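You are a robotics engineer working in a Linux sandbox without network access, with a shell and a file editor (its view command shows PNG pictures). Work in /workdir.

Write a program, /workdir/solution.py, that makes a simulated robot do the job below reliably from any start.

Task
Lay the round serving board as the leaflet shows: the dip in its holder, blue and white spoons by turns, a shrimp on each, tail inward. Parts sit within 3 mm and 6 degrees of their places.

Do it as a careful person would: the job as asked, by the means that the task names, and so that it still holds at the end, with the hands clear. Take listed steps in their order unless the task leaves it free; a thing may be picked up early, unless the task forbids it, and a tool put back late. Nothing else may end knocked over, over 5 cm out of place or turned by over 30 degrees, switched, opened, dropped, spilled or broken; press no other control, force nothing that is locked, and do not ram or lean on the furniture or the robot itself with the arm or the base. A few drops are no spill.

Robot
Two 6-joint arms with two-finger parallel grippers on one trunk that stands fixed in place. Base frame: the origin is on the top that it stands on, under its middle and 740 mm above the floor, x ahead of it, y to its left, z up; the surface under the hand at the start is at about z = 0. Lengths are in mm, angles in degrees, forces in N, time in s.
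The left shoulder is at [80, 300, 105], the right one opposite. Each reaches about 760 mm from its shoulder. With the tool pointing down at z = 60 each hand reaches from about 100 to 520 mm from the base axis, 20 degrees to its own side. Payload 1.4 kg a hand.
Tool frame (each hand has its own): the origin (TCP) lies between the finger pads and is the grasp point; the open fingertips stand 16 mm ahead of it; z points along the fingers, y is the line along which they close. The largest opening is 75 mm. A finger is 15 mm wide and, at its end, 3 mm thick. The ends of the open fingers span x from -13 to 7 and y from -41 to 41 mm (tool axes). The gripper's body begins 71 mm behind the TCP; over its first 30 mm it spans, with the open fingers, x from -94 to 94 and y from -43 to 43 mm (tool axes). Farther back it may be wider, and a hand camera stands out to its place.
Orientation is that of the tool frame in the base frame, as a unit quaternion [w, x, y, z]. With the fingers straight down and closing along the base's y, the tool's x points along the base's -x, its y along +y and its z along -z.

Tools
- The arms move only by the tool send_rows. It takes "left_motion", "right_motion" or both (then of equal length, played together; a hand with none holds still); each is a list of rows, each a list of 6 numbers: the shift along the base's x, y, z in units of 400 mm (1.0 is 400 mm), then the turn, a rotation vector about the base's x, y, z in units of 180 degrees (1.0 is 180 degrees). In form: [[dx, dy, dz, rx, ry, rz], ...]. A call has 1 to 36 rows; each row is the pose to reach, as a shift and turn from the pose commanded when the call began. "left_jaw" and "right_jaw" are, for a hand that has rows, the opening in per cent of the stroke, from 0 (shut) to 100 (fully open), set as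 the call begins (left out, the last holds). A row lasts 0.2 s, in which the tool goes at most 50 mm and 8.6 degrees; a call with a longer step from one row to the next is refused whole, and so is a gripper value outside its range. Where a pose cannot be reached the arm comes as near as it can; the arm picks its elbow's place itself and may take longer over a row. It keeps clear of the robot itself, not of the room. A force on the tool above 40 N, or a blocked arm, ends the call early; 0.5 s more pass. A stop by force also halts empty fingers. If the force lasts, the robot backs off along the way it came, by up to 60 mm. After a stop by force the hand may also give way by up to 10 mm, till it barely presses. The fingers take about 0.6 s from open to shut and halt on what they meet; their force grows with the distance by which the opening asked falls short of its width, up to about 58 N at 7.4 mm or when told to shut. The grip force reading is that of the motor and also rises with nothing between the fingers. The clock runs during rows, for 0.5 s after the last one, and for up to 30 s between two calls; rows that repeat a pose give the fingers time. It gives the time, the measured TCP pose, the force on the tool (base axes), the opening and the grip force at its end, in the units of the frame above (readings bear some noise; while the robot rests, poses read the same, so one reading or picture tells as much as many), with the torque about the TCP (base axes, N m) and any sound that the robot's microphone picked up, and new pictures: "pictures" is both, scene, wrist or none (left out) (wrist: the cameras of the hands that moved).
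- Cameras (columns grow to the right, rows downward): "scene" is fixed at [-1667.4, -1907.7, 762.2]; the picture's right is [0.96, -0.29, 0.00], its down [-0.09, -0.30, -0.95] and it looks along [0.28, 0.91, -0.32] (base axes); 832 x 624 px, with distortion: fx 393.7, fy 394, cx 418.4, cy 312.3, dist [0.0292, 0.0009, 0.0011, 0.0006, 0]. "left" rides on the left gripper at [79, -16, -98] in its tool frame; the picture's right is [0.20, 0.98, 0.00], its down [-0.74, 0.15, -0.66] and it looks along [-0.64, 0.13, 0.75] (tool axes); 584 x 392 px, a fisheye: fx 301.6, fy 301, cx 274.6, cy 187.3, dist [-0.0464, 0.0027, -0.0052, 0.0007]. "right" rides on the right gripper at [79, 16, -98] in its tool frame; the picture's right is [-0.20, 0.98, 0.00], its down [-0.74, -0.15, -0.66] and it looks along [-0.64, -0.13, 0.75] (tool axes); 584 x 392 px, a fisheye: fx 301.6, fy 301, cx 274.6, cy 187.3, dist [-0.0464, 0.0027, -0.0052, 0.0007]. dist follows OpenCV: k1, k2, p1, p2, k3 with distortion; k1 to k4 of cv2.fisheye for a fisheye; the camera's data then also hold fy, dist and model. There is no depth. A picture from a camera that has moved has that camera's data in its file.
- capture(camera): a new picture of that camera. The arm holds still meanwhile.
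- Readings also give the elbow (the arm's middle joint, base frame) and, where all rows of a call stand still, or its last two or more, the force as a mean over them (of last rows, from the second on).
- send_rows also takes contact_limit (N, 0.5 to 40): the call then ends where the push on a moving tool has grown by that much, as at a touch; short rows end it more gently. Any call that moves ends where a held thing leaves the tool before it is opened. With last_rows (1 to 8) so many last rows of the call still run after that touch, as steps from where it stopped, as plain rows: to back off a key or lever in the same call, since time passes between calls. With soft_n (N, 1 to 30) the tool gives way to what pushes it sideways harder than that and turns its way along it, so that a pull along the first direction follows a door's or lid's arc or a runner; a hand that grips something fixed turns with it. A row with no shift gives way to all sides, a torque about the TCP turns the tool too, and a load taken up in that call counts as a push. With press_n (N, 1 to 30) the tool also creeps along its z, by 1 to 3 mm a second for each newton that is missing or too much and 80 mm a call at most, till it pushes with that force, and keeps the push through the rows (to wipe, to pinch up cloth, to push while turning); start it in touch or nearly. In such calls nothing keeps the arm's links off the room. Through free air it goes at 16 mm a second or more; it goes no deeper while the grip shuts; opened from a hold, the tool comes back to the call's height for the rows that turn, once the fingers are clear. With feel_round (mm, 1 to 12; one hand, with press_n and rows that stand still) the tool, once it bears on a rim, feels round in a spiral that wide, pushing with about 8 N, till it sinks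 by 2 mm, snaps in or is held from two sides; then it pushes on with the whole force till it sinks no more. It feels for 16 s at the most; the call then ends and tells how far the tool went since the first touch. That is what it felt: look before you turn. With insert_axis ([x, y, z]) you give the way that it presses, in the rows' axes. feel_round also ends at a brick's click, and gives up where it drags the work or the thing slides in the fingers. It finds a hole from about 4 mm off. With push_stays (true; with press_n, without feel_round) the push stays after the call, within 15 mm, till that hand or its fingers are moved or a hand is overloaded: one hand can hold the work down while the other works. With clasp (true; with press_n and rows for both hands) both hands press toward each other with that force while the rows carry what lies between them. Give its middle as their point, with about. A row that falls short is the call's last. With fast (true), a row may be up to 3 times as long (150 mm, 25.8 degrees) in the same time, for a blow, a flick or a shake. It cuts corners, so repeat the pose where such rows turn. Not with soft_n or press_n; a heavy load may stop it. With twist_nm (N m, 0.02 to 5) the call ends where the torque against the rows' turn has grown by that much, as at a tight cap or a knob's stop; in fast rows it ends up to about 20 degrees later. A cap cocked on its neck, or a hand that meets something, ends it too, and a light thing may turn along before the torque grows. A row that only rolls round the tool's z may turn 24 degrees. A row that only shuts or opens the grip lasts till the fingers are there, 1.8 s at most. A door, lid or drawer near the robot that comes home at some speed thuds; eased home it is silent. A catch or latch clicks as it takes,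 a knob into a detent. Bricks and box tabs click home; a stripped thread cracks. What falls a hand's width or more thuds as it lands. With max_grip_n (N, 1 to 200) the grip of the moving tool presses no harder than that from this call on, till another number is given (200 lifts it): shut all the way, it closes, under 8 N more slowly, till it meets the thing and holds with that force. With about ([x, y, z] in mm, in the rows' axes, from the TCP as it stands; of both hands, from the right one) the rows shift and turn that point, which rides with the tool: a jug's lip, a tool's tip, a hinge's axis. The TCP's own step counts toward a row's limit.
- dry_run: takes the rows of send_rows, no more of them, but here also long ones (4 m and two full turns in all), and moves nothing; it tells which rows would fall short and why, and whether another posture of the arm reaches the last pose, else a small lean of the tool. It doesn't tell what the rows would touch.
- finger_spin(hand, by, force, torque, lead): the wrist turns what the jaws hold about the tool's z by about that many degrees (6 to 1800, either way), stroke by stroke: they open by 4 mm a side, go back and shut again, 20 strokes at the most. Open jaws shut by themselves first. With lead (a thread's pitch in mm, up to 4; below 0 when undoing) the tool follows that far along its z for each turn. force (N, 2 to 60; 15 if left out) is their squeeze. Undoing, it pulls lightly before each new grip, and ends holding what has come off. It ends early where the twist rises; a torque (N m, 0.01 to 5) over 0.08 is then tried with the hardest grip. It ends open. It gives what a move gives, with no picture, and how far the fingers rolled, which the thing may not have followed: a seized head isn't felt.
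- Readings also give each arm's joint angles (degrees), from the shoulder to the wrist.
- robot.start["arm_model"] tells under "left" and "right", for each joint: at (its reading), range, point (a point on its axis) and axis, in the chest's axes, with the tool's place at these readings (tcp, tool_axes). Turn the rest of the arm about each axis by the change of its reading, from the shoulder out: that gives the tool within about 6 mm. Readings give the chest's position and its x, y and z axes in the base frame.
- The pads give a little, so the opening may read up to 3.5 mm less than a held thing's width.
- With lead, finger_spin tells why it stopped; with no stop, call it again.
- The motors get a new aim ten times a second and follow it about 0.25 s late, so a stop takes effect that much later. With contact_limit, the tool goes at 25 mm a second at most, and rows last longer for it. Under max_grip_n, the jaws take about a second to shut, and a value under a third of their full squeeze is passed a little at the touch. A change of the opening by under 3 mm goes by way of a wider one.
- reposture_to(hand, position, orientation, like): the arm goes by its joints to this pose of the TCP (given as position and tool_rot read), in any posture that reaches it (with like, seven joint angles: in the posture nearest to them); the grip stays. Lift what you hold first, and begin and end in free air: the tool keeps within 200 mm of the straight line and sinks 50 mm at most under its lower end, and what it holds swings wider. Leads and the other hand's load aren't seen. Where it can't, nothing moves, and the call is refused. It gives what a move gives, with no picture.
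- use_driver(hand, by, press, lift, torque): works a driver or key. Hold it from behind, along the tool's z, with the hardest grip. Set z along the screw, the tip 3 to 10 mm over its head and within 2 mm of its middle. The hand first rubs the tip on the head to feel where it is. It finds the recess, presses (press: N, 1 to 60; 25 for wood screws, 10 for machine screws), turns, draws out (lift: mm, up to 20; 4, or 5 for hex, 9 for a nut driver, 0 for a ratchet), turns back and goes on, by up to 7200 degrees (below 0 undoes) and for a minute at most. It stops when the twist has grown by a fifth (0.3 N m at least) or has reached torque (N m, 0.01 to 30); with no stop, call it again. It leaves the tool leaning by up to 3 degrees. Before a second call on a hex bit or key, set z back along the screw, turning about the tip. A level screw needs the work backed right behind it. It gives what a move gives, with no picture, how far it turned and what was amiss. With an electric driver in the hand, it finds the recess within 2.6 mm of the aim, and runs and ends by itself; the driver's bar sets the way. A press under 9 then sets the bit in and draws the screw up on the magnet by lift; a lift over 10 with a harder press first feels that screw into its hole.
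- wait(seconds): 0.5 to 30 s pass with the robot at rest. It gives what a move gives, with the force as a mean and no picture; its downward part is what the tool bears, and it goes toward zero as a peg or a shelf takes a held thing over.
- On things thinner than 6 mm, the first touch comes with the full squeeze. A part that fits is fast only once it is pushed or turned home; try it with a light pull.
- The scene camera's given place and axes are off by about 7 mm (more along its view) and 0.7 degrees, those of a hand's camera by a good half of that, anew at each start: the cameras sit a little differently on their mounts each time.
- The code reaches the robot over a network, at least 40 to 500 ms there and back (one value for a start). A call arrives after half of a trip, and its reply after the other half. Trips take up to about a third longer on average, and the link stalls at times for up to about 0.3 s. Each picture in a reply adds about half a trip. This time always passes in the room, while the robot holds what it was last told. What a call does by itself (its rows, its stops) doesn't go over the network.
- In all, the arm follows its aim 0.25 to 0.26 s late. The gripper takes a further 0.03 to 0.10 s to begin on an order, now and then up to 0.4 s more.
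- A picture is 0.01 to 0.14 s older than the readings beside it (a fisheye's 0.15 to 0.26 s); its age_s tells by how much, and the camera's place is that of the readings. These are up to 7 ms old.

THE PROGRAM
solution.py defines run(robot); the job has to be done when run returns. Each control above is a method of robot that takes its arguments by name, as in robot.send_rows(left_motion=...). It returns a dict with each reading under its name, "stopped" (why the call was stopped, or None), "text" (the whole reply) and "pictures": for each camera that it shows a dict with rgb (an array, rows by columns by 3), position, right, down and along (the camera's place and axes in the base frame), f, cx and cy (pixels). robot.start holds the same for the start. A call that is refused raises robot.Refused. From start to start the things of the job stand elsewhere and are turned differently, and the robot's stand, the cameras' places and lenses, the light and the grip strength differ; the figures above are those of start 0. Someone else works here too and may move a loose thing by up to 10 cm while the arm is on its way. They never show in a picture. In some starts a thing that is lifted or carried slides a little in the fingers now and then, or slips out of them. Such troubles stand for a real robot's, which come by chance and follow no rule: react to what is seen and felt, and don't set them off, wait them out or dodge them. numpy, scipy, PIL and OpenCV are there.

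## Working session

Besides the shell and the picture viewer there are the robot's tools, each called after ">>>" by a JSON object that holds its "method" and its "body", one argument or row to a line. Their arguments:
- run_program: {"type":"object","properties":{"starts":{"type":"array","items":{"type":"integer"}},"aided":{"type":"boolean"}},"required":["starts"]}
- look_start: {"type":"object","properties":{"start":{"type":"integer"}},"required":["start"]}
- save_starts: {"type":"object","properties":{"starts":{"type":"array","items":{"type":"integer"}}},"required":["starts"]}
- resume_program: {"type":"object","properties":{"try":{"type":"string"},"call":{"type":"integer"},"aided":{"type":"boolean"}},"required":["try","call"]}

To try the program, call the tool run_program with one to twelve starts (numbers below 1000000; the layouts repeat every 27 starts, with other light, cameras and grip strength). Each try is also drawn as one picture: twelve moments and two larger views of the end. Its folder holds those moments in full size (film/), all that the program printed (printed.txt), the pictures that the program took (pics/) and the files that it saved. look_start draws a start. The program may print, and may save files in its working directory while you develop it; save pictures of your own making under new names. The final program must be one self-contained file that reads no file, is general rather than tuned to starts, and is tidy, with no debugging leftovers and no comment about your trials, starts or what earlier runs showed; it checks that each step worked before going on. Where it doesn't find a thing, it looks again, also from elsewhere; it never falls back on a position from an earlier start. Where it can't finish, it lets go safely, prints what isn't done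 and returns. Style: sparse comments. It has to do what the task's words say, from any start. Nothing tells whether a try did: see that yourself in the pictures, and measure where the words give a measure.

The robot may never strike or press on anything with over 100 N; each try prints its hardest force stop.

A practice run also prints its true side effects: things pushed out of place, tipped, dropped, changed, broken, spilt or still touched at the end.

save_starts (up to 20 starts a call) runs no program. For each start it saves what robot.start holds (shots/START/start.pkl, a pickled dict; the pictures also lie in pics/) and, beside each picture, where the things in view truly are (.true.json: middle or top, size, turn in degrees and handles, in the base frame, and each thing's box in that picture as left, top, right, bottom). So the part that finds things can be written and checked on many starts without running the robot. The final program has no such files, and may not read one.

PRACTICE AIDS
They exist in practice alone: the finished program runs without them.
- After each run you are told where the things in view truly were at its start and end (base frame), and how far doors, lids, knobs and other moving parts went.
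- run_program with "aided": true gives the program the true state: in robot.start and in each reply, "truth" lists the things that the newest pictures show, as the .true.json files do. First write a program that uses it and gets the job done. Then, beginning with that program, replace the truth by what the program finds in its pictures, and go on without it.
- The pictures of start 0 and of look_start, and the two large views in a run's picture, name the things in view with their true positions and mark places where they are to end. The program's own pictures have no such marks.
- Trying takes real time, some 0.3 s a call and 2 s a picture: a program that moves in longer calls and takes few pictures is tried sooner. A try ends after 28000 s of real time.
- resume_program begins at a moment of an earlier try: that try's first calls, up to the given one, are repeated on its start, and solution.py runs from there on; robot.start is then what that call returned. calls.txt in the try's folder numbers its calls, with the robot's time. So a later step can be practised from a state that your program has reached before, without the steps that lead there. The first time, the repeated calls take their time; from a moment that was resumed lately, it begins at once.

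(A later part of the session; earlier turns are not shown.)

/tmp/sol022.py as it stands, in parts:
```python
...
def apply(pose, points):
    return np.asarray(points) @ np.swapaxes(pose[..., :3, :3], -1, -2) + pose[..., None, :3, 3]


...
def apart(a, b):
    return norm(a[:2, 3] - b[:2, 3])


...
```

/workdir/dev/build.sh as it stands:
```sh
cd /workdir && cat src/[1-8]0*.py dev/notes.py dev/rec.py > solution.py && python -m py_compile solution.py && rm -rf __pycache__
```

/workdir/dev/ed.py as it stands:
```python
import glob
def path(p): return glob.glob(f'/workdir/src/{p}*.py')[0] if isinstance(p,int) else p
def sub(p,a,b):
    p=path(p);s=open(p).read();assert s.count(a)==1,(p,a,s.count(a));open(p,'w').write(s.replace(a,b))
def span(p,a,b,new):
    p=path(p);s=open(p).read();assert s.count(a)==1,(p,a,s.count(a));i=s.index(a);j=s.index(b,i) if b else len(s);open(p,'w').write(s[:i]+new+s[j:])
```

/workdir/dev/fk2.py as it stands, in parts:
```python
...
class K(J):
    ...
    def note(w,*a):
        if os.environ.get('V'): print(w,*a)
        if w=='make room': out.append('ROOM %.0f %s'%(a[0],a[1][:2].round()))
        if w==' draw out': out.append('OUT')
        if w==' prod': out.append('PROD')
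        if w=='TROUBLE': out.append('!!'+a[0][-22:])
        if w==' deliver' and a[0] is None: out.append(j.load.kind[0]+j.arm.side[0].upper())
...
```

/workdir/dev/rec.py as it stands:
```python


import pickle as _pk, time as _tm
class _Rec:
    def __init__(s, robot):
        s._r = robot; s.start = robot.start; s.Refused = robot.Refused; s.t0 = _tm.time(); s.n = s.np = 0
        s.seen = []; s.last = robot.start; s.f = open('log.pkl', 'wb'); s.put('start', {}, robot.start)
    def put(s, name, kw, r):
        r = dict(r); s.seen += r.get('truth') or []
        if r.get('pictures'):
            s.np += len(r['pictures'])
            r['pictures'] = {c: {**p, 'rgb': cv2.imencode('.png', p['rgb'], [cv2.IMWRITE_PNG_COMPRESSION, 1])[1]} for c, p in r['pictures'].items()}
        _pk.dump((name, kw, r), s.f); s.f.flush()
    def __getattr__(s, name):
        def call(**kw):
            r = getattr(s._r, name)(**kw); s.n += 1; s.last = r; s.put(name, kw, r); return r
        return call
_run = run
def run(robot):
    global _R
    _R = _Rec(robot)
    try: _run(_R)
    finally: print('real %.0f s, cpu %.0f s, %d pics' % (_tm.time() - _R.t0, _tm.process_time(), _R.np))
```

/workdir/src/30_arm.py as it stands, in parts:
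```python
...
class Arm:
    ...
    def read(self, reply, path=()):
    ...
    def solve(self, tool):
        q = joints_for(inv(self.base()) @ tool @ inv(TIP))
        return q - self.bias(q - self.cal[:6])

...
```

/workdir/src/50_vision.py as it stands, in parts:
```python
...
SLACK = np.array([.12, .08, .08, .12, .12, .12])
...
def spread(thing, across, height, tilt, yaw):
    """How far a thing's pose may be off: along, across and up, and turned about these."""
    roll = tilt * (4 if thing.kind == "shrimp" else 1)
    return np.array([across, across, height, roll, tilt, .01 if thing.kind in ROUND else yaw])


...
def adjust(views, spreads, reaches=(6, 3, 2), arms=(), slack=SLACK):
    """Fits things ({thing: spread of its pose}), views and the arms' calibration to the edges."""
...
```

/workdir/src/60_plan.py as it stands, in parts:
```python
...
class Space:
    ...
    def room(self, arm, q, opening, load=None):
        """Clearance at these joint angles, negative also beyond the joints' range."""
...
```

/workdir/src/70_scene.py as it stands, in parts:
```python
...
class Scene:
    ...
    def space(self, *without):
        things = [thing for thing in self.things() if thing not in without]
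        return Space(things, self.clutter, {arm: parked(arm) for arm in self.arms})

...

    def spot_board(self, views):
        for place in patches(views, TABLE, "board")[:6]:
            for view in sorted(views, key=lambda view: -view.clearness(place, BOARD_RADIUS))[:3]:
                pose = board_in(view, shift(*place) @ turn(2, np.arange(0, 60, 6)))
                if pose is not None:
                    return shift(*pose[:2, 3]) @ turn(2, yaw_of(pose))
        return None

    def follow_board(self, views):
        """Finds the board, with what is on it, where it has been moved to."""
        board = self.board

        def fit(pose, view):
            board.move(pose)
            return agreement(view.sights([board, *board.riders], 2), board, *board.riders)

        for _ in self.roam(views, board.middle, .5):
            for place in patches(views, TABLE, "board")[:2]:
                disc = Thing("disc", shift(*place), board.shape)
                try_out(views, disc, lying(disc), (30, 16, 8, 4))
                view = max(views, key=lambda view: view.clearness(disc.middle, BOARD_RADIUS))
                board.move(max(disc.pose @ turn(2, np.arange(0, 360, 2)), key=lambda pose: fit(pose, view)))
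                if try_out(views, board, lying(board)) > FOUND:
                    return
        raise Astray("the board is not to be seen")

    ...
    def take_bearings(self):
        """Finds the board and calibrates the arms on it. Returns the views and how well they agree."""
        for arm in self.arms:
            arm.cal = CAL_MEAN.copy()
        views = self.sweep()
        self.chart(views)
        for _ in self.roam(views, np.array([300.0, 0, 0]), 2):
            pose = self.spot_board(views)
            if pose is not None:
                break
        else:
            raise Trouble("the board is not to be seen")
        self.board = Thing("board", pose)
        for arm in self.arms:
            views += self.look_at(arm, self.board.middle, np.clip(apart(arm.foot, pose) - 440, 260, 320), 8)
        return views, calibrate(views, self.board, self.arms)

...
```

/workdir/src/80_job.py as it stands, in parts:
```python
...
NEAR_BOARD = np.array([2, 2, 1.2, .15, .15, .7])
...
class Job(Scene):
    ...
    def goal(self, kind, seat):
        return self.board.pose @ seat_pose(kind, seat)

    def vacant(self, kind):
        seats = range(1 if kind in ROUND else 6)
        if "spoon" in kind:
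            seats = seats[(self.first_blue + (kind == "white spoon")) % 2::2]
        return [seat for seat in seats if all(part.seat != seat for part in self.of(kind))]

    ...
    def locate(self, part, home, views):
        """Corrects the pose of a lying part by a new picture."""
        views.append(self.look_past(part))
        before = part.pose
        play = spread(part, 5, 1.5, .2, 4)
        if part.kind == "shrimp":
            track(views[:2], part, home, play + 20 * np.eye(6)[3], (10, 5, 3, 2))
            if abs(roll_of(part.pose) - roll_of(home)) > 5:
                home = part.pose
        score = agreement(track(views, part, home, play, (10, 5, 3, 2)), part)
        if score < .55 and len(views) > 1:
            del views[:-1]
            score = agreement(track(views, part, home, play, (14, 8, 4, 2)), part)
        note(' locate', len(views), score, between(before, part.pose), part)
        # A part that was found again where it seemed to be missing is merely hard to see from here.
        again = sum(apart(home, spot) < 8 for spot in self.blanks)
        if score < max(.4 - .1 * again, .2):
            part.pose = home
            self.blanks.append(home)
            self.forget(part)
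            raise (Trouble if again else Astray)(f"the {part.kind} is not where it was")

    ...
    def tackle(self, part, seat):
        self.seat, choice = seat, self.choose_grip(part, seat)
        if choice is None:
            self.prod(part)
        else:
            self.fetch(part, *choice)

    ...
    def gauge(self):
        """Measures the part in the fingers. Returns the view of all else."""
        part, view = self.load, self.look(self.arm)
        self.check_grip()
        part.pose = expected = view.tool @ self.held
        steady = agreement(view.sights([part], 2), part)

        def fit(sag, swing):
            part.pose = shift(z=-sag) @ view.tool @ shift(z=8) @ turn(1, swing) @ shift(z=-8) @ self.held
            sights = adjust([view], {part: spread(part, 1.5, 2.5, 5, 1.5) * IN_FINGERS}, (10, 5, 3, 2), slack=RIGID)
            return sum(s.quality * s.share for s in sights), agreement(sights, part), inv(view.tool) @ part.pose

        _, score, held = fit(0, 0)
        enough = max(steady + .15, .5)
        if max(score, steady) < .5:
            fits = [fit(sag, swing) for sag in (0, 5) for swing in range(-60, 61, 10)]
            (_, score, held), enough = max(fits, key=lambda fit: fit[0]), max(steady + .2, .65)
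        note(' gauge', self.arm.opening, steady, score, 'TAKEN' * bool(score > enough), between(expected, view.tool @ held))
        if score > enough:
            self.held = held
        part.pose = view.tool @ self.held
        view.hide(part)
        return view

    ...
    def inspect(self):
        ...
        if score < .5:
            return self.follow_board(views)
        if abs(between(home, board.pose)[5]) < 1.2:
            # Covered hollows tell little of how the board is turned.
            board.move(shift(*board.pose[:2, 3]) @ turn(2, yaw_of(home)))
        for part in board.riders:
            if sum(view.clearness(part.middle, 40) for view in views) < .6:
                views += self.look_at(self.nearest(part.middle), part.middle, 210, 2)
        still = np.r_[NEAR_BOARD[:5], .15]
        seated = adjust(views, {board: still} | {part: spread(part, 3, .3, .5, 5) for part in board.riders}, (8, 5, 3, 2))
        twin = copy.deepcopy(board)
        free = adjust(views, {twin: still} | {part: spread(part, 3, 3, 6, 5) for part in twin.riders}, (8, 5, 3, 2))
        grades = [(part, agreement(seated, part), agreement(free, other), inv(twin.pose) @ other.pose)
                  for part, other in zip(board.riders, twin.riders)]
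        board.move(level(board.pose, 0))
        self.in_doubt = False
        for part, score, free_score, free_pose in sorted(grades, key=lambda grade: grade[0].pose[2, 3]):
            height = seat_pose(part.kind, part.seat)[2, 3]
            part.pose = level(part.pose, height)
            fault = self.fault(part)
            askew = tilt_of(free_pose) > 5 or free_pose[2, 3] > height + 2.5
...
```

```bash
cd /workdir && cat src/50_vision.py
```

```text
# Pictures

# Lower bounds, upper bounds and their softness, for log brightness, log red/green and
# log green/blue, all taken against the colour of the table.
COLOURS = {
    "table": ((-.9, -.08, -.1), (.35, .1, .12), (.2, .06, .06)),
    "black": ((-9, -.5, -.5), (-.25, .5, .5), (.2, .1, .1)),
    "wood": ((.12, .14, .2), (9, .48, .7), (.3, .1, .15)),
    "white": ((.2, -.12, -.15), (9, .2, .17), (.7, .1, .1)),
    "shaded": ((-1, -.15, -.2), (9, .36, .36), (.2, .1, .1)),
    "china": ((.48, -.12, -.15), (9, .16, .15), (.8, .1, .1)),
    "blue": ((-9, -9, -9), (9, .1, -.22), (.2, .1, .3)),
    "copper": ((-9, .42, 0), (9, 9, 9), (.2, .66, .1)),
    "lip": ((-9, -9, -9), (9, .72, 9), (.2, .6, .1)),
    "crust": ((-9, .22, .48), (9, .62, 9), (.2, .1, .4)),
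    "sheen": ((.2, .2, .22), (9, .62, 9), (.2, .1, .1)),
    "flesh": ((-.9, .17, 0), (9, .6, .33), (.5, .1, .1)),
    "tail": ((-1.6, .56, 0), (9, 9, .85), (.2, .3, .1)),
    "red": ((-.2, .56, 0), (9, 9, .85), (.2, .3, .1)),
}


def tones(rgb):
    r, g, b = np.moveaxis(np.log(rgb + .08), -1, 0)
    return np.stack([(r + g) / 2 - .08, r - g, g - b], -1)


def likeness(tone, bounds):
    inside = np.minimum(tone - bounds[..., 0, :], bounds[..., 1, :] - tone) / bounds[..., 2, :]
    return np.clip(inside.min(-1) + .5, 0, 1)


def sample(image, pixels):
    return cv2.remap(image, pixels.astype(np.float32), None, cv2.INTER_LINEAR)


class View:
    """A picture from an arm's camera. Its slack is what the joints were off when it was taken."""

    def __init__(self, arm, picture):
        self.arm, self.q, self.opening = arm, arm.q + arm.play, arm.opening
        self.rgb = cv2.GaussianBlur(picture["rgb"].astype(np.float32), (0, 0), .6)
        self.stated = np.r_[[picture[key] for key in ("f", "fy", "cx", "cy")], picture["dist"]]
        self.slack = np.zeros(6)
        self.free = np.ones(self.rgb.shape[:2], np.float32)
        self.update()
        self.slope = np.stack([between(self.pose, arm.tool(self.q, cal) @ arm.camera_mount(cal))
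                               for cal in arm.cal + .01 * np.eye(17, len(arm.cal))], 1) / .01

    def update(self):
        self.tool = self.arm.tool(self.q + self.slack)
        self.pose = self.tool @ self.arm.camera_mount()
        self.eye = self.pose[:3, 3]
        f, excess, *rest = self.arm.cal[17:]
        true = self.stated + np.r_[f, f + excess, rest, 0, 0, 0]
        self.focal, self.centre, self.lens = true[:2], true[2:4], np.r_[true[:3:-1], 1]

    def project(self, points):
        v = (points - self.eye) @ self.pose[:3, :3]
        across = np.hypot(v[..., 0], v[..., 1]) + 1e-9
        angle = np.minimum(np.arctan2(across, v[..., 2]), 1.6)
        scale = angle * np.polyval(self.lens, angle**2) / across
        return v[..., :2] * scale[..., None] * self.focal + self.centre

    def hit(self, pixels, height):
        """Where the rays through these pixels meet a level plane."""
        m = (pixels - self.centre) / self.focal
        angle = bent = norm(m, axis=-1, keepdims=True) + 1e-9
        for _ in range(6):
            angle = bent / np.polyval(self.lens, np.minimum(angle, 1.6)**2)
        ray = np.concatenate([m * np.sin(angle) / bent, np.cos(angle)], -1) @ self.pose[:3, :3].T
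        return self.eye + ray * (height - self.eye[2]) / np.minimum(ray[..., 2:], -.02)

    def paint(self, image, thing, value):
        for _, points in thing.shape:
            pixels = self.project(apply(thing.pose, points))
            cv2.fillConvexPoly(image, cv2.convexHull(np.round(pixels).astype(np.int32)), value)

    def mask(self, balls=()):
        """Marks what the lens's edge, the own hand and these balls hide."""
        free = np.zeros(self.rgb.shape[:2], np.uint8)
        cv2.circle(free, np.round(self.centre).astype(int), 300, 1, -1)
        body = [("black", corners([-60, 7], [y, y + 15], [-71, -95])) for y in range(-60, 60, 15)]
        self.paint(free, Thing("hand", self.tool, finger_shape(self.opening) + body), 0)
        for centres, radii in balls:
            ahead = unit(centres - self.eye) @ self.pose[:3, 2] > .3
            sizes = 1.15 * self.focal[0] * radii / norm(centres - self.eye, axis=1)
            for pixel, size in zip(self.project(centres[ahead]), sizes[ahead]):
                cv2.circle(free, np.round(pixel).astype(int), int(size), 0, -1)
        self.free = cv2.erode(free, np.ones((5, 5)), borderValue=0).astype(np.float32)

    def hide(self, thing):
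        self.paint(self.free, thing, 0)
        self.free = cv2.erode(self.free, np.ones((3, 3)))

    def shows(self, thing):
        way = thing.middle - self.eye
        if norm(way) > 520 or -way[2] < .4 * norm(way) and norm(way) > 190:
            return False
        return sample(self.free, self.project(apply(thing.pose, thing.points))[None]).mean() > .1

    def clearness(self, place, size):
        """About 1 for an open, steep view of the place's surroundings from 300 mm."""
        around = place * (1, 1, 0) + ring(size, size, 20) * np.linspace(0, 1, 4)[:, None, None]
        distance = max(norm(place - self.eye), 200)
        return sample(self.free, self.project(around)).mean()**3 * self.eye[2] * 300**2 / distance**3

    def sights(self, things, reach):
        """Sights of the things in view, of which the higher hide the lower."""
        sights, open_to = [], np.ones_like(self.free)
        for thing in sorted(filter(self.shows, things), key=lambda thing: -thing.middle[2]):
            sights.append(Sight(self, thing, reach, self.free * cv2.erode(open_to, np.ones((3, 3)))))
            self.paint(open_to, thing, 0)
        return sights

    def colour_map(self, colour):
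        tone = tones(self.rgb / self.arm.grey)
        return likeness(tone, np.float32(COLOURS[colour])) * self.free


def outline(view, thing, count=110):
    """Points on the outline and inner rims: pixels, outward normals, colour bounds, which are inner."""
    points = apply(thing.pose, thing.points)
    ahead = unit(points.mean(0) - view.eye)
    right = unit(np.cross(view.pose[:3, 1], ahead))
    plane = np.stack([right, np.cross(ahead, right)])
    flat = view.focal[0] * (points - view.eye) @ plane.T / ((points - view.eye) @ ahead)[:, None]
    hulls, begin = [], 0
    for _, piece in thing.shape:
        part = flat[begin:begin + len(piece)].astype(np.float32)
        hulls.append(begin + cv2.convexHull(part, returnPoints=False)[:, 0])
        begin += len(piece)
    sizes = [len(hull) for hull in hulls]
    a, b = np.concatenate(hulls), np.concatenate([np.roll(hull, -1) for hull in hulls])
    side = flat[b] - flat[a]
    out = unit(side[:, ::-1] * (1, -1))
    run = np.r_[0, np.cumsum(norm(side, axis=1) + 1e-9)]
    count = min(count * min(len(hulls), 1.5), run[-1] / 2)
    at = np.interp(np.arange(.5, count - .1) * run[-1] / count, run, np.arange(len(run)))
    k, part = at.astype(int), at[:, None] % 1
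    beyond = (flat[a[k]] + part * side[k] + .7 * out[k]) @ out.T - (out * flat[a]).sum(1)
    bare = np.maximum.reduceat(beyond, np.cumsum([0] + sizes[:-1]), axis=1).min(1) > 0
    k, part = k[bare], part[bare]
    points = points[a[k]] * (1 - part) + points[b[k]] * part
    along = side[k] @ plane
    bounds = np.repeat([COLOURS[colour] for colour, _ in thing.shape], sizes, 0)[k]
    outer = len(points)
    if thing.kind in RIMS:
        colour, rims = RIMS[thing.kind]
        points = np.vstack([points, apply(thing.pose, rims[:, :3])])
        along = np.vstack([along, rims[:, 3:] @ thing.pose[:3, :3].T])
        bounds = np.vstack([bounds, np.broadcast_to(COLOURS[colour], (len(rims), 3, 3))])
    pixels = view.project(points)
    normals = unit((view.project(points + .1 * unit(along)) - pixels)[:, ::-1] * (1, -1))
    keep = points[:, 2] > thing.hidden_below
    if thing.shape is SHAPES["board"]:
        # Its lower edge lies in its own shadow.
        keep = apply(inv(thing.pose), points)[:, 2] > BOARD_TOP - 3
    return points[keep], pixels[keep], normals[keep], bounds[keep], np.flatnonzero(keep) >= outer


class Sight:
    """The edges that a view shows within reach (pixels) of a thing's outline."""

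    def __init__(self, view, thing, reach, free):
        self.view, self.thing = view, thing
        points, pixels, normals, bounds, inner = outline(view, thing)
        self.share = self.quality = self.count = 0
        if not len(points):
            return
        steps = np.arange(-reach - 4, reach + 4.1, .5)
        strips = pixels[:, None] + normals[:, None] * steps[:, None]
        rgb = sample(view.rgb, strips) / view.arm.grey
        free = sample(free, strips) > .99
        tone = tones(rgb)
        like = gaussian_filter1d(likeness(tone, bounds[:, None]), 1.2, axis=1)
        fall = like[:, 3:-13] - like[:, 13:-3]
        if thing.shape[0][0] == "white" and norm(thing.middle - view.eye) < SHADE:
            # Under the hand, white may be darker than what lies behind it.
            within, beyond = (gaussian_filter1d(tone, 1.2, axis=1)[:, k:k - 16] for k in (4, 12))
            step = np.minimum(1.6 * norm(within - beyond, axis=2), .5)
            fall = np.maximum(fall, likeness(within, np.array(COLOURS["shaded"])) * step)
        if thing.kind == "shrimp" and thing.pose[2, 3] < 25 and norm(thing.middle - view.eye) < SHADE:
            # Seen at a flat angle, the crust may shine pale.
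            like = gaussian_filter1d(likeness(tone, np.array(COLOURS["sheen"])), 1.2, axis=1)
            fall = np.maximum(fall, .4 * (like[:, 3:-13] - like[:, 13:-3]))
        fall *= free[:, 4:-12] & free[:, 12:-4]
        change = norm(gaussian_filter1d(rgb, 1.2, axis=1, order=1), axis=2)
        peak = (change[:, 8:-8] >= change[:, 7:-9]) & (change[:, 8:-8] > change[:, 9:-7])
        score = np.where(peak & (fall > .22), fall * np.sqrt(change[:, 8:-8]), 0)
        j = score.argmax(1) + 8
        before, top, after = (change[np.arange(len(j)), j + d] for d in (-1, 0, 1))
        offset = steps[j] + .25 * (before - after) / np.minimum(before - 2 * top + after, -1e-9)
        middle = len(steps) // 2
        seen = free[:, middle - 4:middle + 5].all(1)
        found = seen & (score.max(1) > 0)
        pixels_per_mm = view.focal[0] / norm(points - view.eye, axis=1)
        noise = np.hypot(.3, ROUGHNESS.get(thing.kind, .25) * pixels_per_mm)
        telling = ~inner | (thing.kind == "board")
        self.share, self.count = seen[telling].sum() / max(telling.sum(), 1), found.sum()
        self.quality = (found & (abs(offset) < 1 + 1.5 * noise))[telling].sum() / max(seen[telling].sum(), 12)
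        wall = ((view.project(points - (0, 0, 2.5)) - pixels) * normals).sum(1) * inner * (thing.kind != "holder")
        noise = norm([noise, np.maximum(wall, 0), .1 / (top + .01)], axis=0)
        self.points = apply(inv(thing.pose), points[found])
        self.normals, self.noise = normals[found], np.hypot(noise[found], (reach - 2) / 3)
        self.edges = (pixels + normals * offset[:, None])[found]

    def equations(self, origin):
        """Weighted misses, and their slopes for a nudge about the origin and for the calibration."""
        view, points = self.view, apply(self.thing.pose, self.points)
        probes = view.project(points + .01 * np.eye(4, 3, -1)[:, None])
        miss = ((probes - self.edges) * self.normals).sum(-1)
        push, miss = (miss[1:] - miss[0]).T / .01, miss[0]
        by_thing, by_eye = (np.c_[push, np.radians(np.cross(points - o, push))] for o in (origin, view.eye))
        ray = (probes[0] - view.centre) / view.focal
        wider = (ray * self.normals).sum(1)
        by_lens = np.c_[wider, ray[:, 1] * self.normals[:, 1], self.normals, wider * (ray**2).sum(1) * view.focal[0]]
        independent = min(1, (100 if self.thing.kind == "board" else 25) / self.count)
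        weight = np.sqrt(independent / (self.noise**2 + .5 * miss**2))
        rows = weight[:, None] * np.c_[miss, by_thing, -by_eye @ view.slope, by_lens]
        if self.thing.kind in PARTS:
            # Light and blur swell or shrink an outline as a whole; that says little of distance.
            swell = SWELL * weight
            rows -= np.outer(unit(swell), unit(swell) @ rows) * (1 - 1 / np.hypot(1, norm(swell)))
        return rows[:, 0], rows[:, 1:7], rows[:, 7:]


SWELL, SHADE = .6, 190
ROUGHNESS = {"board": .05, "shrimp": .6}
SLACK = np.array([.12, .08, .08, .12, .12, .12])
RIGID = np.full(6, 1e-3)


def spread(thing, across, height, tilt, yaw):
    """How far a thing's pose may be off: along, across and up, and turned about these."""
    roll = tilt * (4 if thing.kind == "shrimp" else 1)
    return np.array([across, across, height, roll, tilt, .01 if thing.kind in ROUND else yaw])


def lying(thing):
    return spread(thing, 30, 2 if thing.kind == "shrimp" else .05, .05, 30)


def adjust(views, spreads, reaches=(6, 3, 2), arms=(), slack=SLACK):
    """Fits things ({thing: spread of its pose}), views and the arms' calibration to the edges."""
    sigma = {**spreads, **{view: slack for view in views}, **{arm: CAL_SPREAD for arm in arms}}
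    ends = np.cumsum([len(s) for s in sigma.values()])
    index = {key: np.arange(end - len(sigma[key]), end) for key, end in zip(sigma, ends)}
    prior = np.concatenate(list(sigma.values()))**-2.0
    x = np.concatenate([np.zeros(6 * len(spreads))] + [view.slack for view in views]
                       + [arm.cal - CAL_MEAN for arm in arms])
    guess = {thing: thing.pose for thing in spreads}
    axes = {thing: np.kron(np.eye(2), turn(2, yaw_of(thing.pose))[:3, :3]) for thing in spreads}
    carrier = {rider: thing for thing in spreads for rider in thing.riders} | {thing: thing for thing in spreads}
    for reach in reaches:
        sights = [sight for view in views for sight in view.sights(carrier, reach)]
        for _ in range(2):
            normal, pull = np.diag(prior), prior * x
            for sight in sights:
                if sight.count < 10 or reach < 3 and sight.quality < .3:
                    continue
                view, thing = sight.view, carrier[sight.thing]
                miss, by_thing, by_cal = sight.equations(thing.pose[:3, 3])
                at = np.r_[index[thing], index[view], index.get(view.arm, [])].astype(int)
                slope = np.c_[by_thing @ axes[thing], by_cal[:, :6], by_cal][:, :len(at)]
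                normal[np.ix_(at, at)] += slope.T @ slope
                pull[at] += slope.T @ miss
            x = x - np.linalg.solve(normal, pull)
            for thing in spreads:
                thing.move(nudge(guess[thing], axes[thing] @ x[index[thing]]))
            for arm in arms:
                arm.cal = CAL_MEAN + x[index[arm]]
            for view in views:
                view.slack = x[index[view]]
                view.update()
    return sights


def track(views, thing, home, spread, reaches=(8, 4, 2)):
    """Fits a resting thing to views from one descent, and puts it where the newest sees it."""
    view = views[-1]
    thing.move(home)
    sights = adjust(views[:-1][:2] + [view], {thing: spread}, reaches)
    thing.move(view.arm.tool(view.q) @ inv(view.tool) @ thing.pose)
    return [sight for sight in sights if sight.view is view]


def align(view, thing, evidence, reach, step=2):
    """Slides the thing, level, to where its outline best parts its colours from others."""
    _, pixels, normals, bounds, inner = outline(view, thing, 40)
    if thing.kind in PARTS:
        pixels, normals, bounds = pixels[~inner], normals[~inner], bounds[~inner]
    grid = np.arange(-reach, reach + 1, step)
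    moves = corners(grid, grid, [0])[:, None, :2]
    score = np.zeros(len(moves))
    for colour, image in evidence.items():
        own = (bounds == COLOURS[colour]).all((1, 2))
        if own.any():
            within, beyond = (sample(image, moves + pixels[own] + d * normals[own]) for d in (-3, 3))
            score += (within * (sample(view.free, moves + pixels[own] + 3 * normals[own]) - beyond)).sum(1)
    middle = thing.middle
    spot = view.hit(view.project(middle) + moves[score.argmax(), 0], middle[2])
    thing.pose = shift(*(spot - middle)) @ thing.pose
    return score.max() / max(len(pixels), 1)


def evidence_for(view, kind):
    return {colour: cv2.GaussianBlur(view.colour_map(colour), (0, 0), 1.2)
            for colour in {colour for colour, _ in SHAPES[kind]}}


CELL = 4.0


def cells(x0, x1, y0, y1):
    return np.stack(np.meshgrid(np.arange(x0, x1, CELL), np.arange(y0, y1, CELL), [0.0], indexing="ij"), -1)[:, :, 0]


TABLE = cells(-160, 720, -1020, 1020)


def top_view(views, area, colour, height):
    """How much the views show this colour over the cells: on average, and at the most."""
    total, weights, most = np.zeros((3,) + area.shape[:2])
    for view in views:
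        way = area + (0, 0, height) - view.eye
        near = (norm(way, axis=2) < 560) & (-way[..., 2] > .33 * norm(way, axis=2))
        pixels = np.full(area.shape[:2] + (2,), -9.0)
        pixels[near] = view.project(view.eye + way[near])
        near &= sample(view.free, pixels) > .99
        like = likeness(tones(sample(view.rgb, pixels)[near] / view.arm.grey), np.array(COLOURS[colour]))
        weight = -way[near, 2] * (300 / norm(way[near], axis=1))**3 / 300
        total[near] += weight * like
        weights[near] += weight
        most[near] = np.maximum(most[near], like)
    return total / (weights + .02), most


# The colour by which a thing is first noticed, the height where it shows and half its width.
PATCHES = {
    "board": ("wood", 23, 120), "holder": ("copper", 22, 28), "dip": ("red", 36, 18),
    "blue spoon": ("blue", 16, 24), "white spoon": ("china", 16, 24), "shrimp": ("crust", 16, 16),
}


def patches(views, area, kind):
    """Places where the thing's colour stands out, the clearest first."""
    colour, height, size = PATCHES[kind]
    mean, _ = top_view(views, area, colour, height)
    inner, outer = (cv2.GaussianBlur(mean, (0, 0), f * size / CELL) for f in (.5, 1.3))
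    contrast = inner - outer
    peaks = (contrast >= cv2.dilate(contrast, np.ones((9, 9)))) & (contrast > .08)
    return area[peaks][np.argsort(-contrast[peaks])]


def agreement(sights, *things):
    """How well the outlines of these things were found, over all views that show them."""
    sights = [sight for sight in sights if sight.thing in things]
    weights = [s.share**2 * (250 / norm(s.view.eye - s.thing.middle))**2 for s in sights]
    return np.dot(weights, [s.quality for s in sights]) / (sum(weights) + .05)


def try_out(views, thing, spread, reaches=(6, 3, 2)):
    """Fits one thing, leaving the views as they are. Returns its agreement."""
    return agreement(adjust([copy.copy(view) for view in views], {thing: spread}, reaches), thing, *thing.riders)


def turn_over(views, shrimp):
    """Tries a shrimp on each of its ten flat sides, both ways round. Returns the best agreement."""
    known, fits = shrimp.pose, []
    for heading, roll in itertools.product((0, 180), range(-144, 181, 36)):
        shrimp.pose = known @ turn(0, -roll_of(known)) @ turn(2, heading) @ turn(0, roll)
        odd = abs(roll) / 2400 + .03 * (norm(between(known, shrimp.pose)[3:]) > 20)
        fits.append((try_out(views, shrimp, spread(shrimp, 8, 2, 1, 8), (8, 4, 2)), odd, shrimp.pose))
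    score, _, shrimp.pose = max(fits, key=lambda fit: fit[0] - fit[1])
    return score


def recognise(views, kind, place):
    """The best fit of a part of this kind near the place, and its agreement."""
    views = sorted(views, key=lambda view: -view.clearness(place, 2 * PATCHES[kind][2]))[:6]
    evidence = evidence_for(views[0], kind)
    trials = [Thing(kind, shift(*place) @ shift(z=REST_HEIGHT.get(kind, 0)) @ turn(2, heading))
              for heading in ([0] if kind in ROUND else range(0, 360, 15))]
    reach = 2 * int(2600 / max(norm(place - views[0].eye), 150))
    scores = np.array([align(views[0], trial, evidence, reach) for trial in trials])
    scores[(scores < np.roll(scores, 1)) | (scores < np.roll(scores, -1))] = 0
    trials = [trials[k] for k in np.argsort(-scores)[:3] if scores[k] > max(.1, .6 * scores.max())]
    best, most = None, 0
    # On the table a part is taken to lie flat, unless it fits much better leaning.
    for rise, trial in itertools.product((-6, 6) if place[2] else (None, 0, 12), trials):
        if rise is not None and most > .75:
            break
        thing = copy.copy(trial)
        ray = views[0].eye - thing.middle
        thing.pose = shift(*ray / ray[2] * (rise or 0)) @ thing.pose
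        align(views[0], thing, evidence, 6, 1)
        try_out(views[:1], thing, lying(thing), (8, 4))
        if rise is None:
            score = try_out(views, thing, lying(thing))
        else:
            score = try_out(views, thing, spread(thing, 30, 10, 12, 30), (12, 8, 5, 3, 2)) - .1
            score *= apply(thing.pose, thing.points)[:, 2].min() > -6
        if score > most:
            best, most = thing, score
        if kind == "shrimp" and .4 < score < .86 and views[0].clearness(place, 30) > .7:
            thing = copy.copy(thing)
            turn_over(views[:3], thing)
            score = try_out(views, thing, spread(thing, 8, 2, 1, 8)) - (.08 if rise is None else .14)
            if score > most:
                best, most = thing, score
    return best, most


def board_in(view, guesses):
    """The board's pose as this view alone shows it, or None."""
    evidence = evidence_for(view, "board")
    board = max((Thing("board", pose) for pose in guesses), key=lambda b: align(view, b, evidence, 48, 3))
    sights = adjust([view], {board: np.array([30, 30, 30, 4, 4, 10])}, (12, 8, 5, 3, 2), slack=RIGID)
    return board.pose if sights and sights[0].quality > .7 and sights[0].share > .35 else None


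def find_leaflets(bare, views):
    """Leaflets, from their long, straight front edges on the table."""
    white = cv2.GaussianBlur(top_view(views, TABLE, "white", 0)[0], (0, 0), .8)
    before, behind = np.roll(white, 1, 0), np.roll(white, -1, 0)
    edge = np.sqrt(np.clip((behind - np.maximum(before, .25)) / .25, 0, 1.3)) * (np.roll(bare, 3, 0) > .5)
    window, headings, scores = cells(-80, 81, -260, 261), np.arange(-12, 13), []
    for heading in headings:
        x, y, _ = np.moveaxis(window @ turn(2, heading)[:3, :3], -1, 0)
        line = np.maximum(1 - abs(x) / CELL, 0) * CELL / 420
        scores.append(cv2.filter2D(edge - bare * (edge < .4), -1, line * (abs(y) < 210))
                      - cv2.filter2D(edge, -1, line * (abs(y) > 210)))
    best, leaflets = np.max(scores, 0) * (abs(TABLE[..., 0] - 480) < 200), []
    while best.max() > .25:
        at = np.unravel_index(best.argmax(), best.shape)
        leaflets.append(Thing("leaflet", shift(*TABLE[at]) @ turn(2, headings[np.argmax(scores, 0)[at]])))
        leaflets[-1].score = best.max()
        best[norm((TABLE - TABLE[at]) * (1.5, 1, 1), axis=2) < 420] = 0
    return leaflets
```

```bash
cd /workdir/dev && cat > final.py <<'E'
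"""writes the clean program"""
import ast,glob,sys
s=''.join(open(f).read().rstrip('\n')+'\n\n\n' for f in sorted(glob.glob('/workdir/src/[1-8]0*.py'))).rstrip('\n')+'\n'
drop=set()
for n in ast.walk(ast.parse(s)):
    if isinstance(n,ast.Expr) and isinstance(n.value,ast.Call) and getattr(n.value.func,'id','')=='note': drop|=set(range(n.lineno-1,n.end_lineno))
s=''.join(l for i,l in enumerate(s.splitlines(True)) if i not in drop)
for a,b in (('        before = part.pose\n',''),('part.pose = expected = view','part.pose = view'),('        leaflets[-1].score = best.max()\n','')):
    assert s.count(a)==1,a;s=s.replace(a,b)
assert 'note(' not in s
t=ast.parse(s)
for f in ast.walk(t):
    if isinstance(f,ast.FunctionDef):
        st={n.id for n in ast.walk(f) if isinstance(n,ast.Name) and isinstance(n.ctx,ast.Store)}|{a.arg for a in f.args.args}
        ld={n.id for n in ast.walk(f) if isinstance(n,ast.Name) and isinstance(n.ctx,ast.Load)}
        if st-ld-{'_'}: print('unused in',f.name,st-ld-{'_'})
used={n.id for n in ast.walk(t) if isinstance(n,ast.Name) and isinstance(n.ctx,ast.Load)}|{n.attr for n in ast.walk(t) if isinstance(n,ast.Attribute) and isinstance(n.ctx,ast.Load)}
made={n.name for n in ast.walk(t) if isinstance(n,(ast.FunctionDef,ast.ClassDef))}|{n.id for n in ast.walk(t) if isinstance(n,ast.Name) and isinstance(n.ctx,ast.Store)}|{n.attr for n in ast.walk(t) if isinstance(n,ast.Attribute) and isinstance(n.ctx,ast.Store)}
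print('never used',made-used)
import builtins
print('undefined',{n.id for n in ast.walk(t) if isinstance(n,ast.Name)}-made-set(dir(builtins))-{a.arg for a in ast.walk(t) if isinstance(a,ast.arg)}-{a.asname or a.name for a in ast.walk(t) if isinstance(a,ast.alias)})
print('long',[(i+1,len(l)) for i,l in enumerate(s.splitlines()) if len(l)>120],'lines',s.count('\n'))
open(sys.argv[1],'w').write(s)
E
python3 final.py /tmp/final.py; awk 'length>120' /tmp/final.py; sleep 420; cat /tmp/a.txt /tmp/b.txt | grep -v " 14 cpu" | tr '\n' ';'
```

```text
unused in spot_board {'self'}
unused in fetch {'sights'}
never used {'_'}
undefined {'trouble'}
long [(1650, 134), (1839, 122), (1890, 125)] lines 1940
            spare = np.minimum(space.tree.query(apply(poses, load))[0].min(1) - 7, space.room(arm, arm.solve(poses), arm.opening) - 2)
        seated = adjust(views, {board: still} | {part: spread(part, 3, .3, .5, 5) for part in board.riders}, (8, 5, 3, 2))
                self.tackle(part, min(self.vacant(part.kind), key=lambda seat: apart(self.goal(part.kind, seat), part.pose)))
2 2 14 wL cpu 42;4 2 14 sR ROOM -0 [7. 1.] wL cpu 37;5 2 14 ROOM -5 [16. -3.] wL cpu 30;6 2 14 bR cpu 35;7 2 14 sR ROOM -14 [19.  0.] cpu 49;9 2 14 sR bR cpu 60;1 3 14 sR cpu 60;3 3 14 sL cpu 59;4 3 14 sR ROOM -0 [7. 1.] wL cpu 52;5 3 14 ROOM -5 [16. -3.] OUT bL wL cpu 74;7 3 14 sR ROOM -14 [19.  0.] cpu 56;
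```

```bash
cd /workdir/dev && cat > a.py <<'E'
from ed import *
sub(80,'''            spare = np.minimum(space.tree.query(apply(poses, load))[0].min(1) - 7, space.room(arm, arm.solve(poses), arm.opening) - 2)
''','''            spare = np.minimum(space.tree.query(apply(poses, load))[0].min(1) - 7,
                               space.room(arm, arm.solve(poses), arm.opening) - 2)
''')
sub(80,'''        still = np.r_[NEAR_BOARD[:5], .15]
        seated = adjust(views, {board: still} | {part: spread(part, 3, .3, .5, 5) for part in board.riders}, (8, 5, 3, 2))
        twin = copy.deepcopy(board)
        free = adjust(views, {twin: still} | {part: spread(part, 3, 3, 6, 5) for part in twin.riders}, (8, 5, 3, 2))
''','''        still, reaches = np.r_[NEAR_BOARD[:5], .15], (8, 5, 3, 2)
        seated = adjust(views, {board: still} | {part: spread(part, 3, .3, .5, 5) for part in board.riders}, reaches)
        twin = copy.deepcopy(board)
        free = adjust(views, {twin: still} | {part: spread(part, 3, 3, 6, 5) for part in twin.riders}, reaches)
''')
sub(80,'''                self.tackle(part, min(self.vacant(part.kind), key=lambda seat: apart(self.goal(part.kind, seat), part.pose)))
''','''                seat = min(self.vacant(part.kind), key=lambda seat: apart(self.goal(part.kind, seat), part.pose))
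                self.tackle(part, seat)
''')
sub(50,'''

SWELL, SHADE = .6, 190
ROUGHNESS = {"board": .05, "shrimp": .6}
SLACK''','''

SLACK''')
sub(50,'''class Sight:''','''# How far outlines stray from the shapes, and the distance from the camera within which the hand casts its shade.
SWELL, ROUGHNESS = .6, {"board": .05, "shrimp": .6}
SHADE = 190


class Sight:''')
s=open(path(70)).read();i=s.index('    def spot_board');j=s.index('    def follow_board')
body=s[i:j];open(path(70),'w').write(s[:i]+s[j:])
sub(70,'self.spot_board(','spot_board(')
import textwrap
sub(50,'def find_leaflets',textwrap.dedent(body).replace('self, ','')+'\ndef find_leaflets')
sub('final.py',"for a,b in (","for a,b in (('sights = adjust([view], {part: play}','adjust([view], {part: play}'),")
E
python3 a.py; python3 final.py /tmp/final.py; sleep 540; cat /tmp/a.txt /tmp/b.txt | wc -l
```

```text
never used {'_'}
undefined {'trouble'}
long [] lines 1946
41
```

```bash
sleep 300; cat /tmp/a.txt /tmp/b.txt | wc -l; cat /tmp/a.txt /tmp/b.txt | grep "!!\|PROD\|Trace"; cat /tmp/a.txt /tmp/b.txt | awk '$3!=14'; cd /workdir; sh dev/build.sh
```

```text
51
17 3 13 PROD cpu 56
21 3 13 PROD !! take the blue spoon') wL cpu 50
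17 3 13 PROD cpu 56
21 3 13 PROD !! take the blue spoon') wL cpu 50
```

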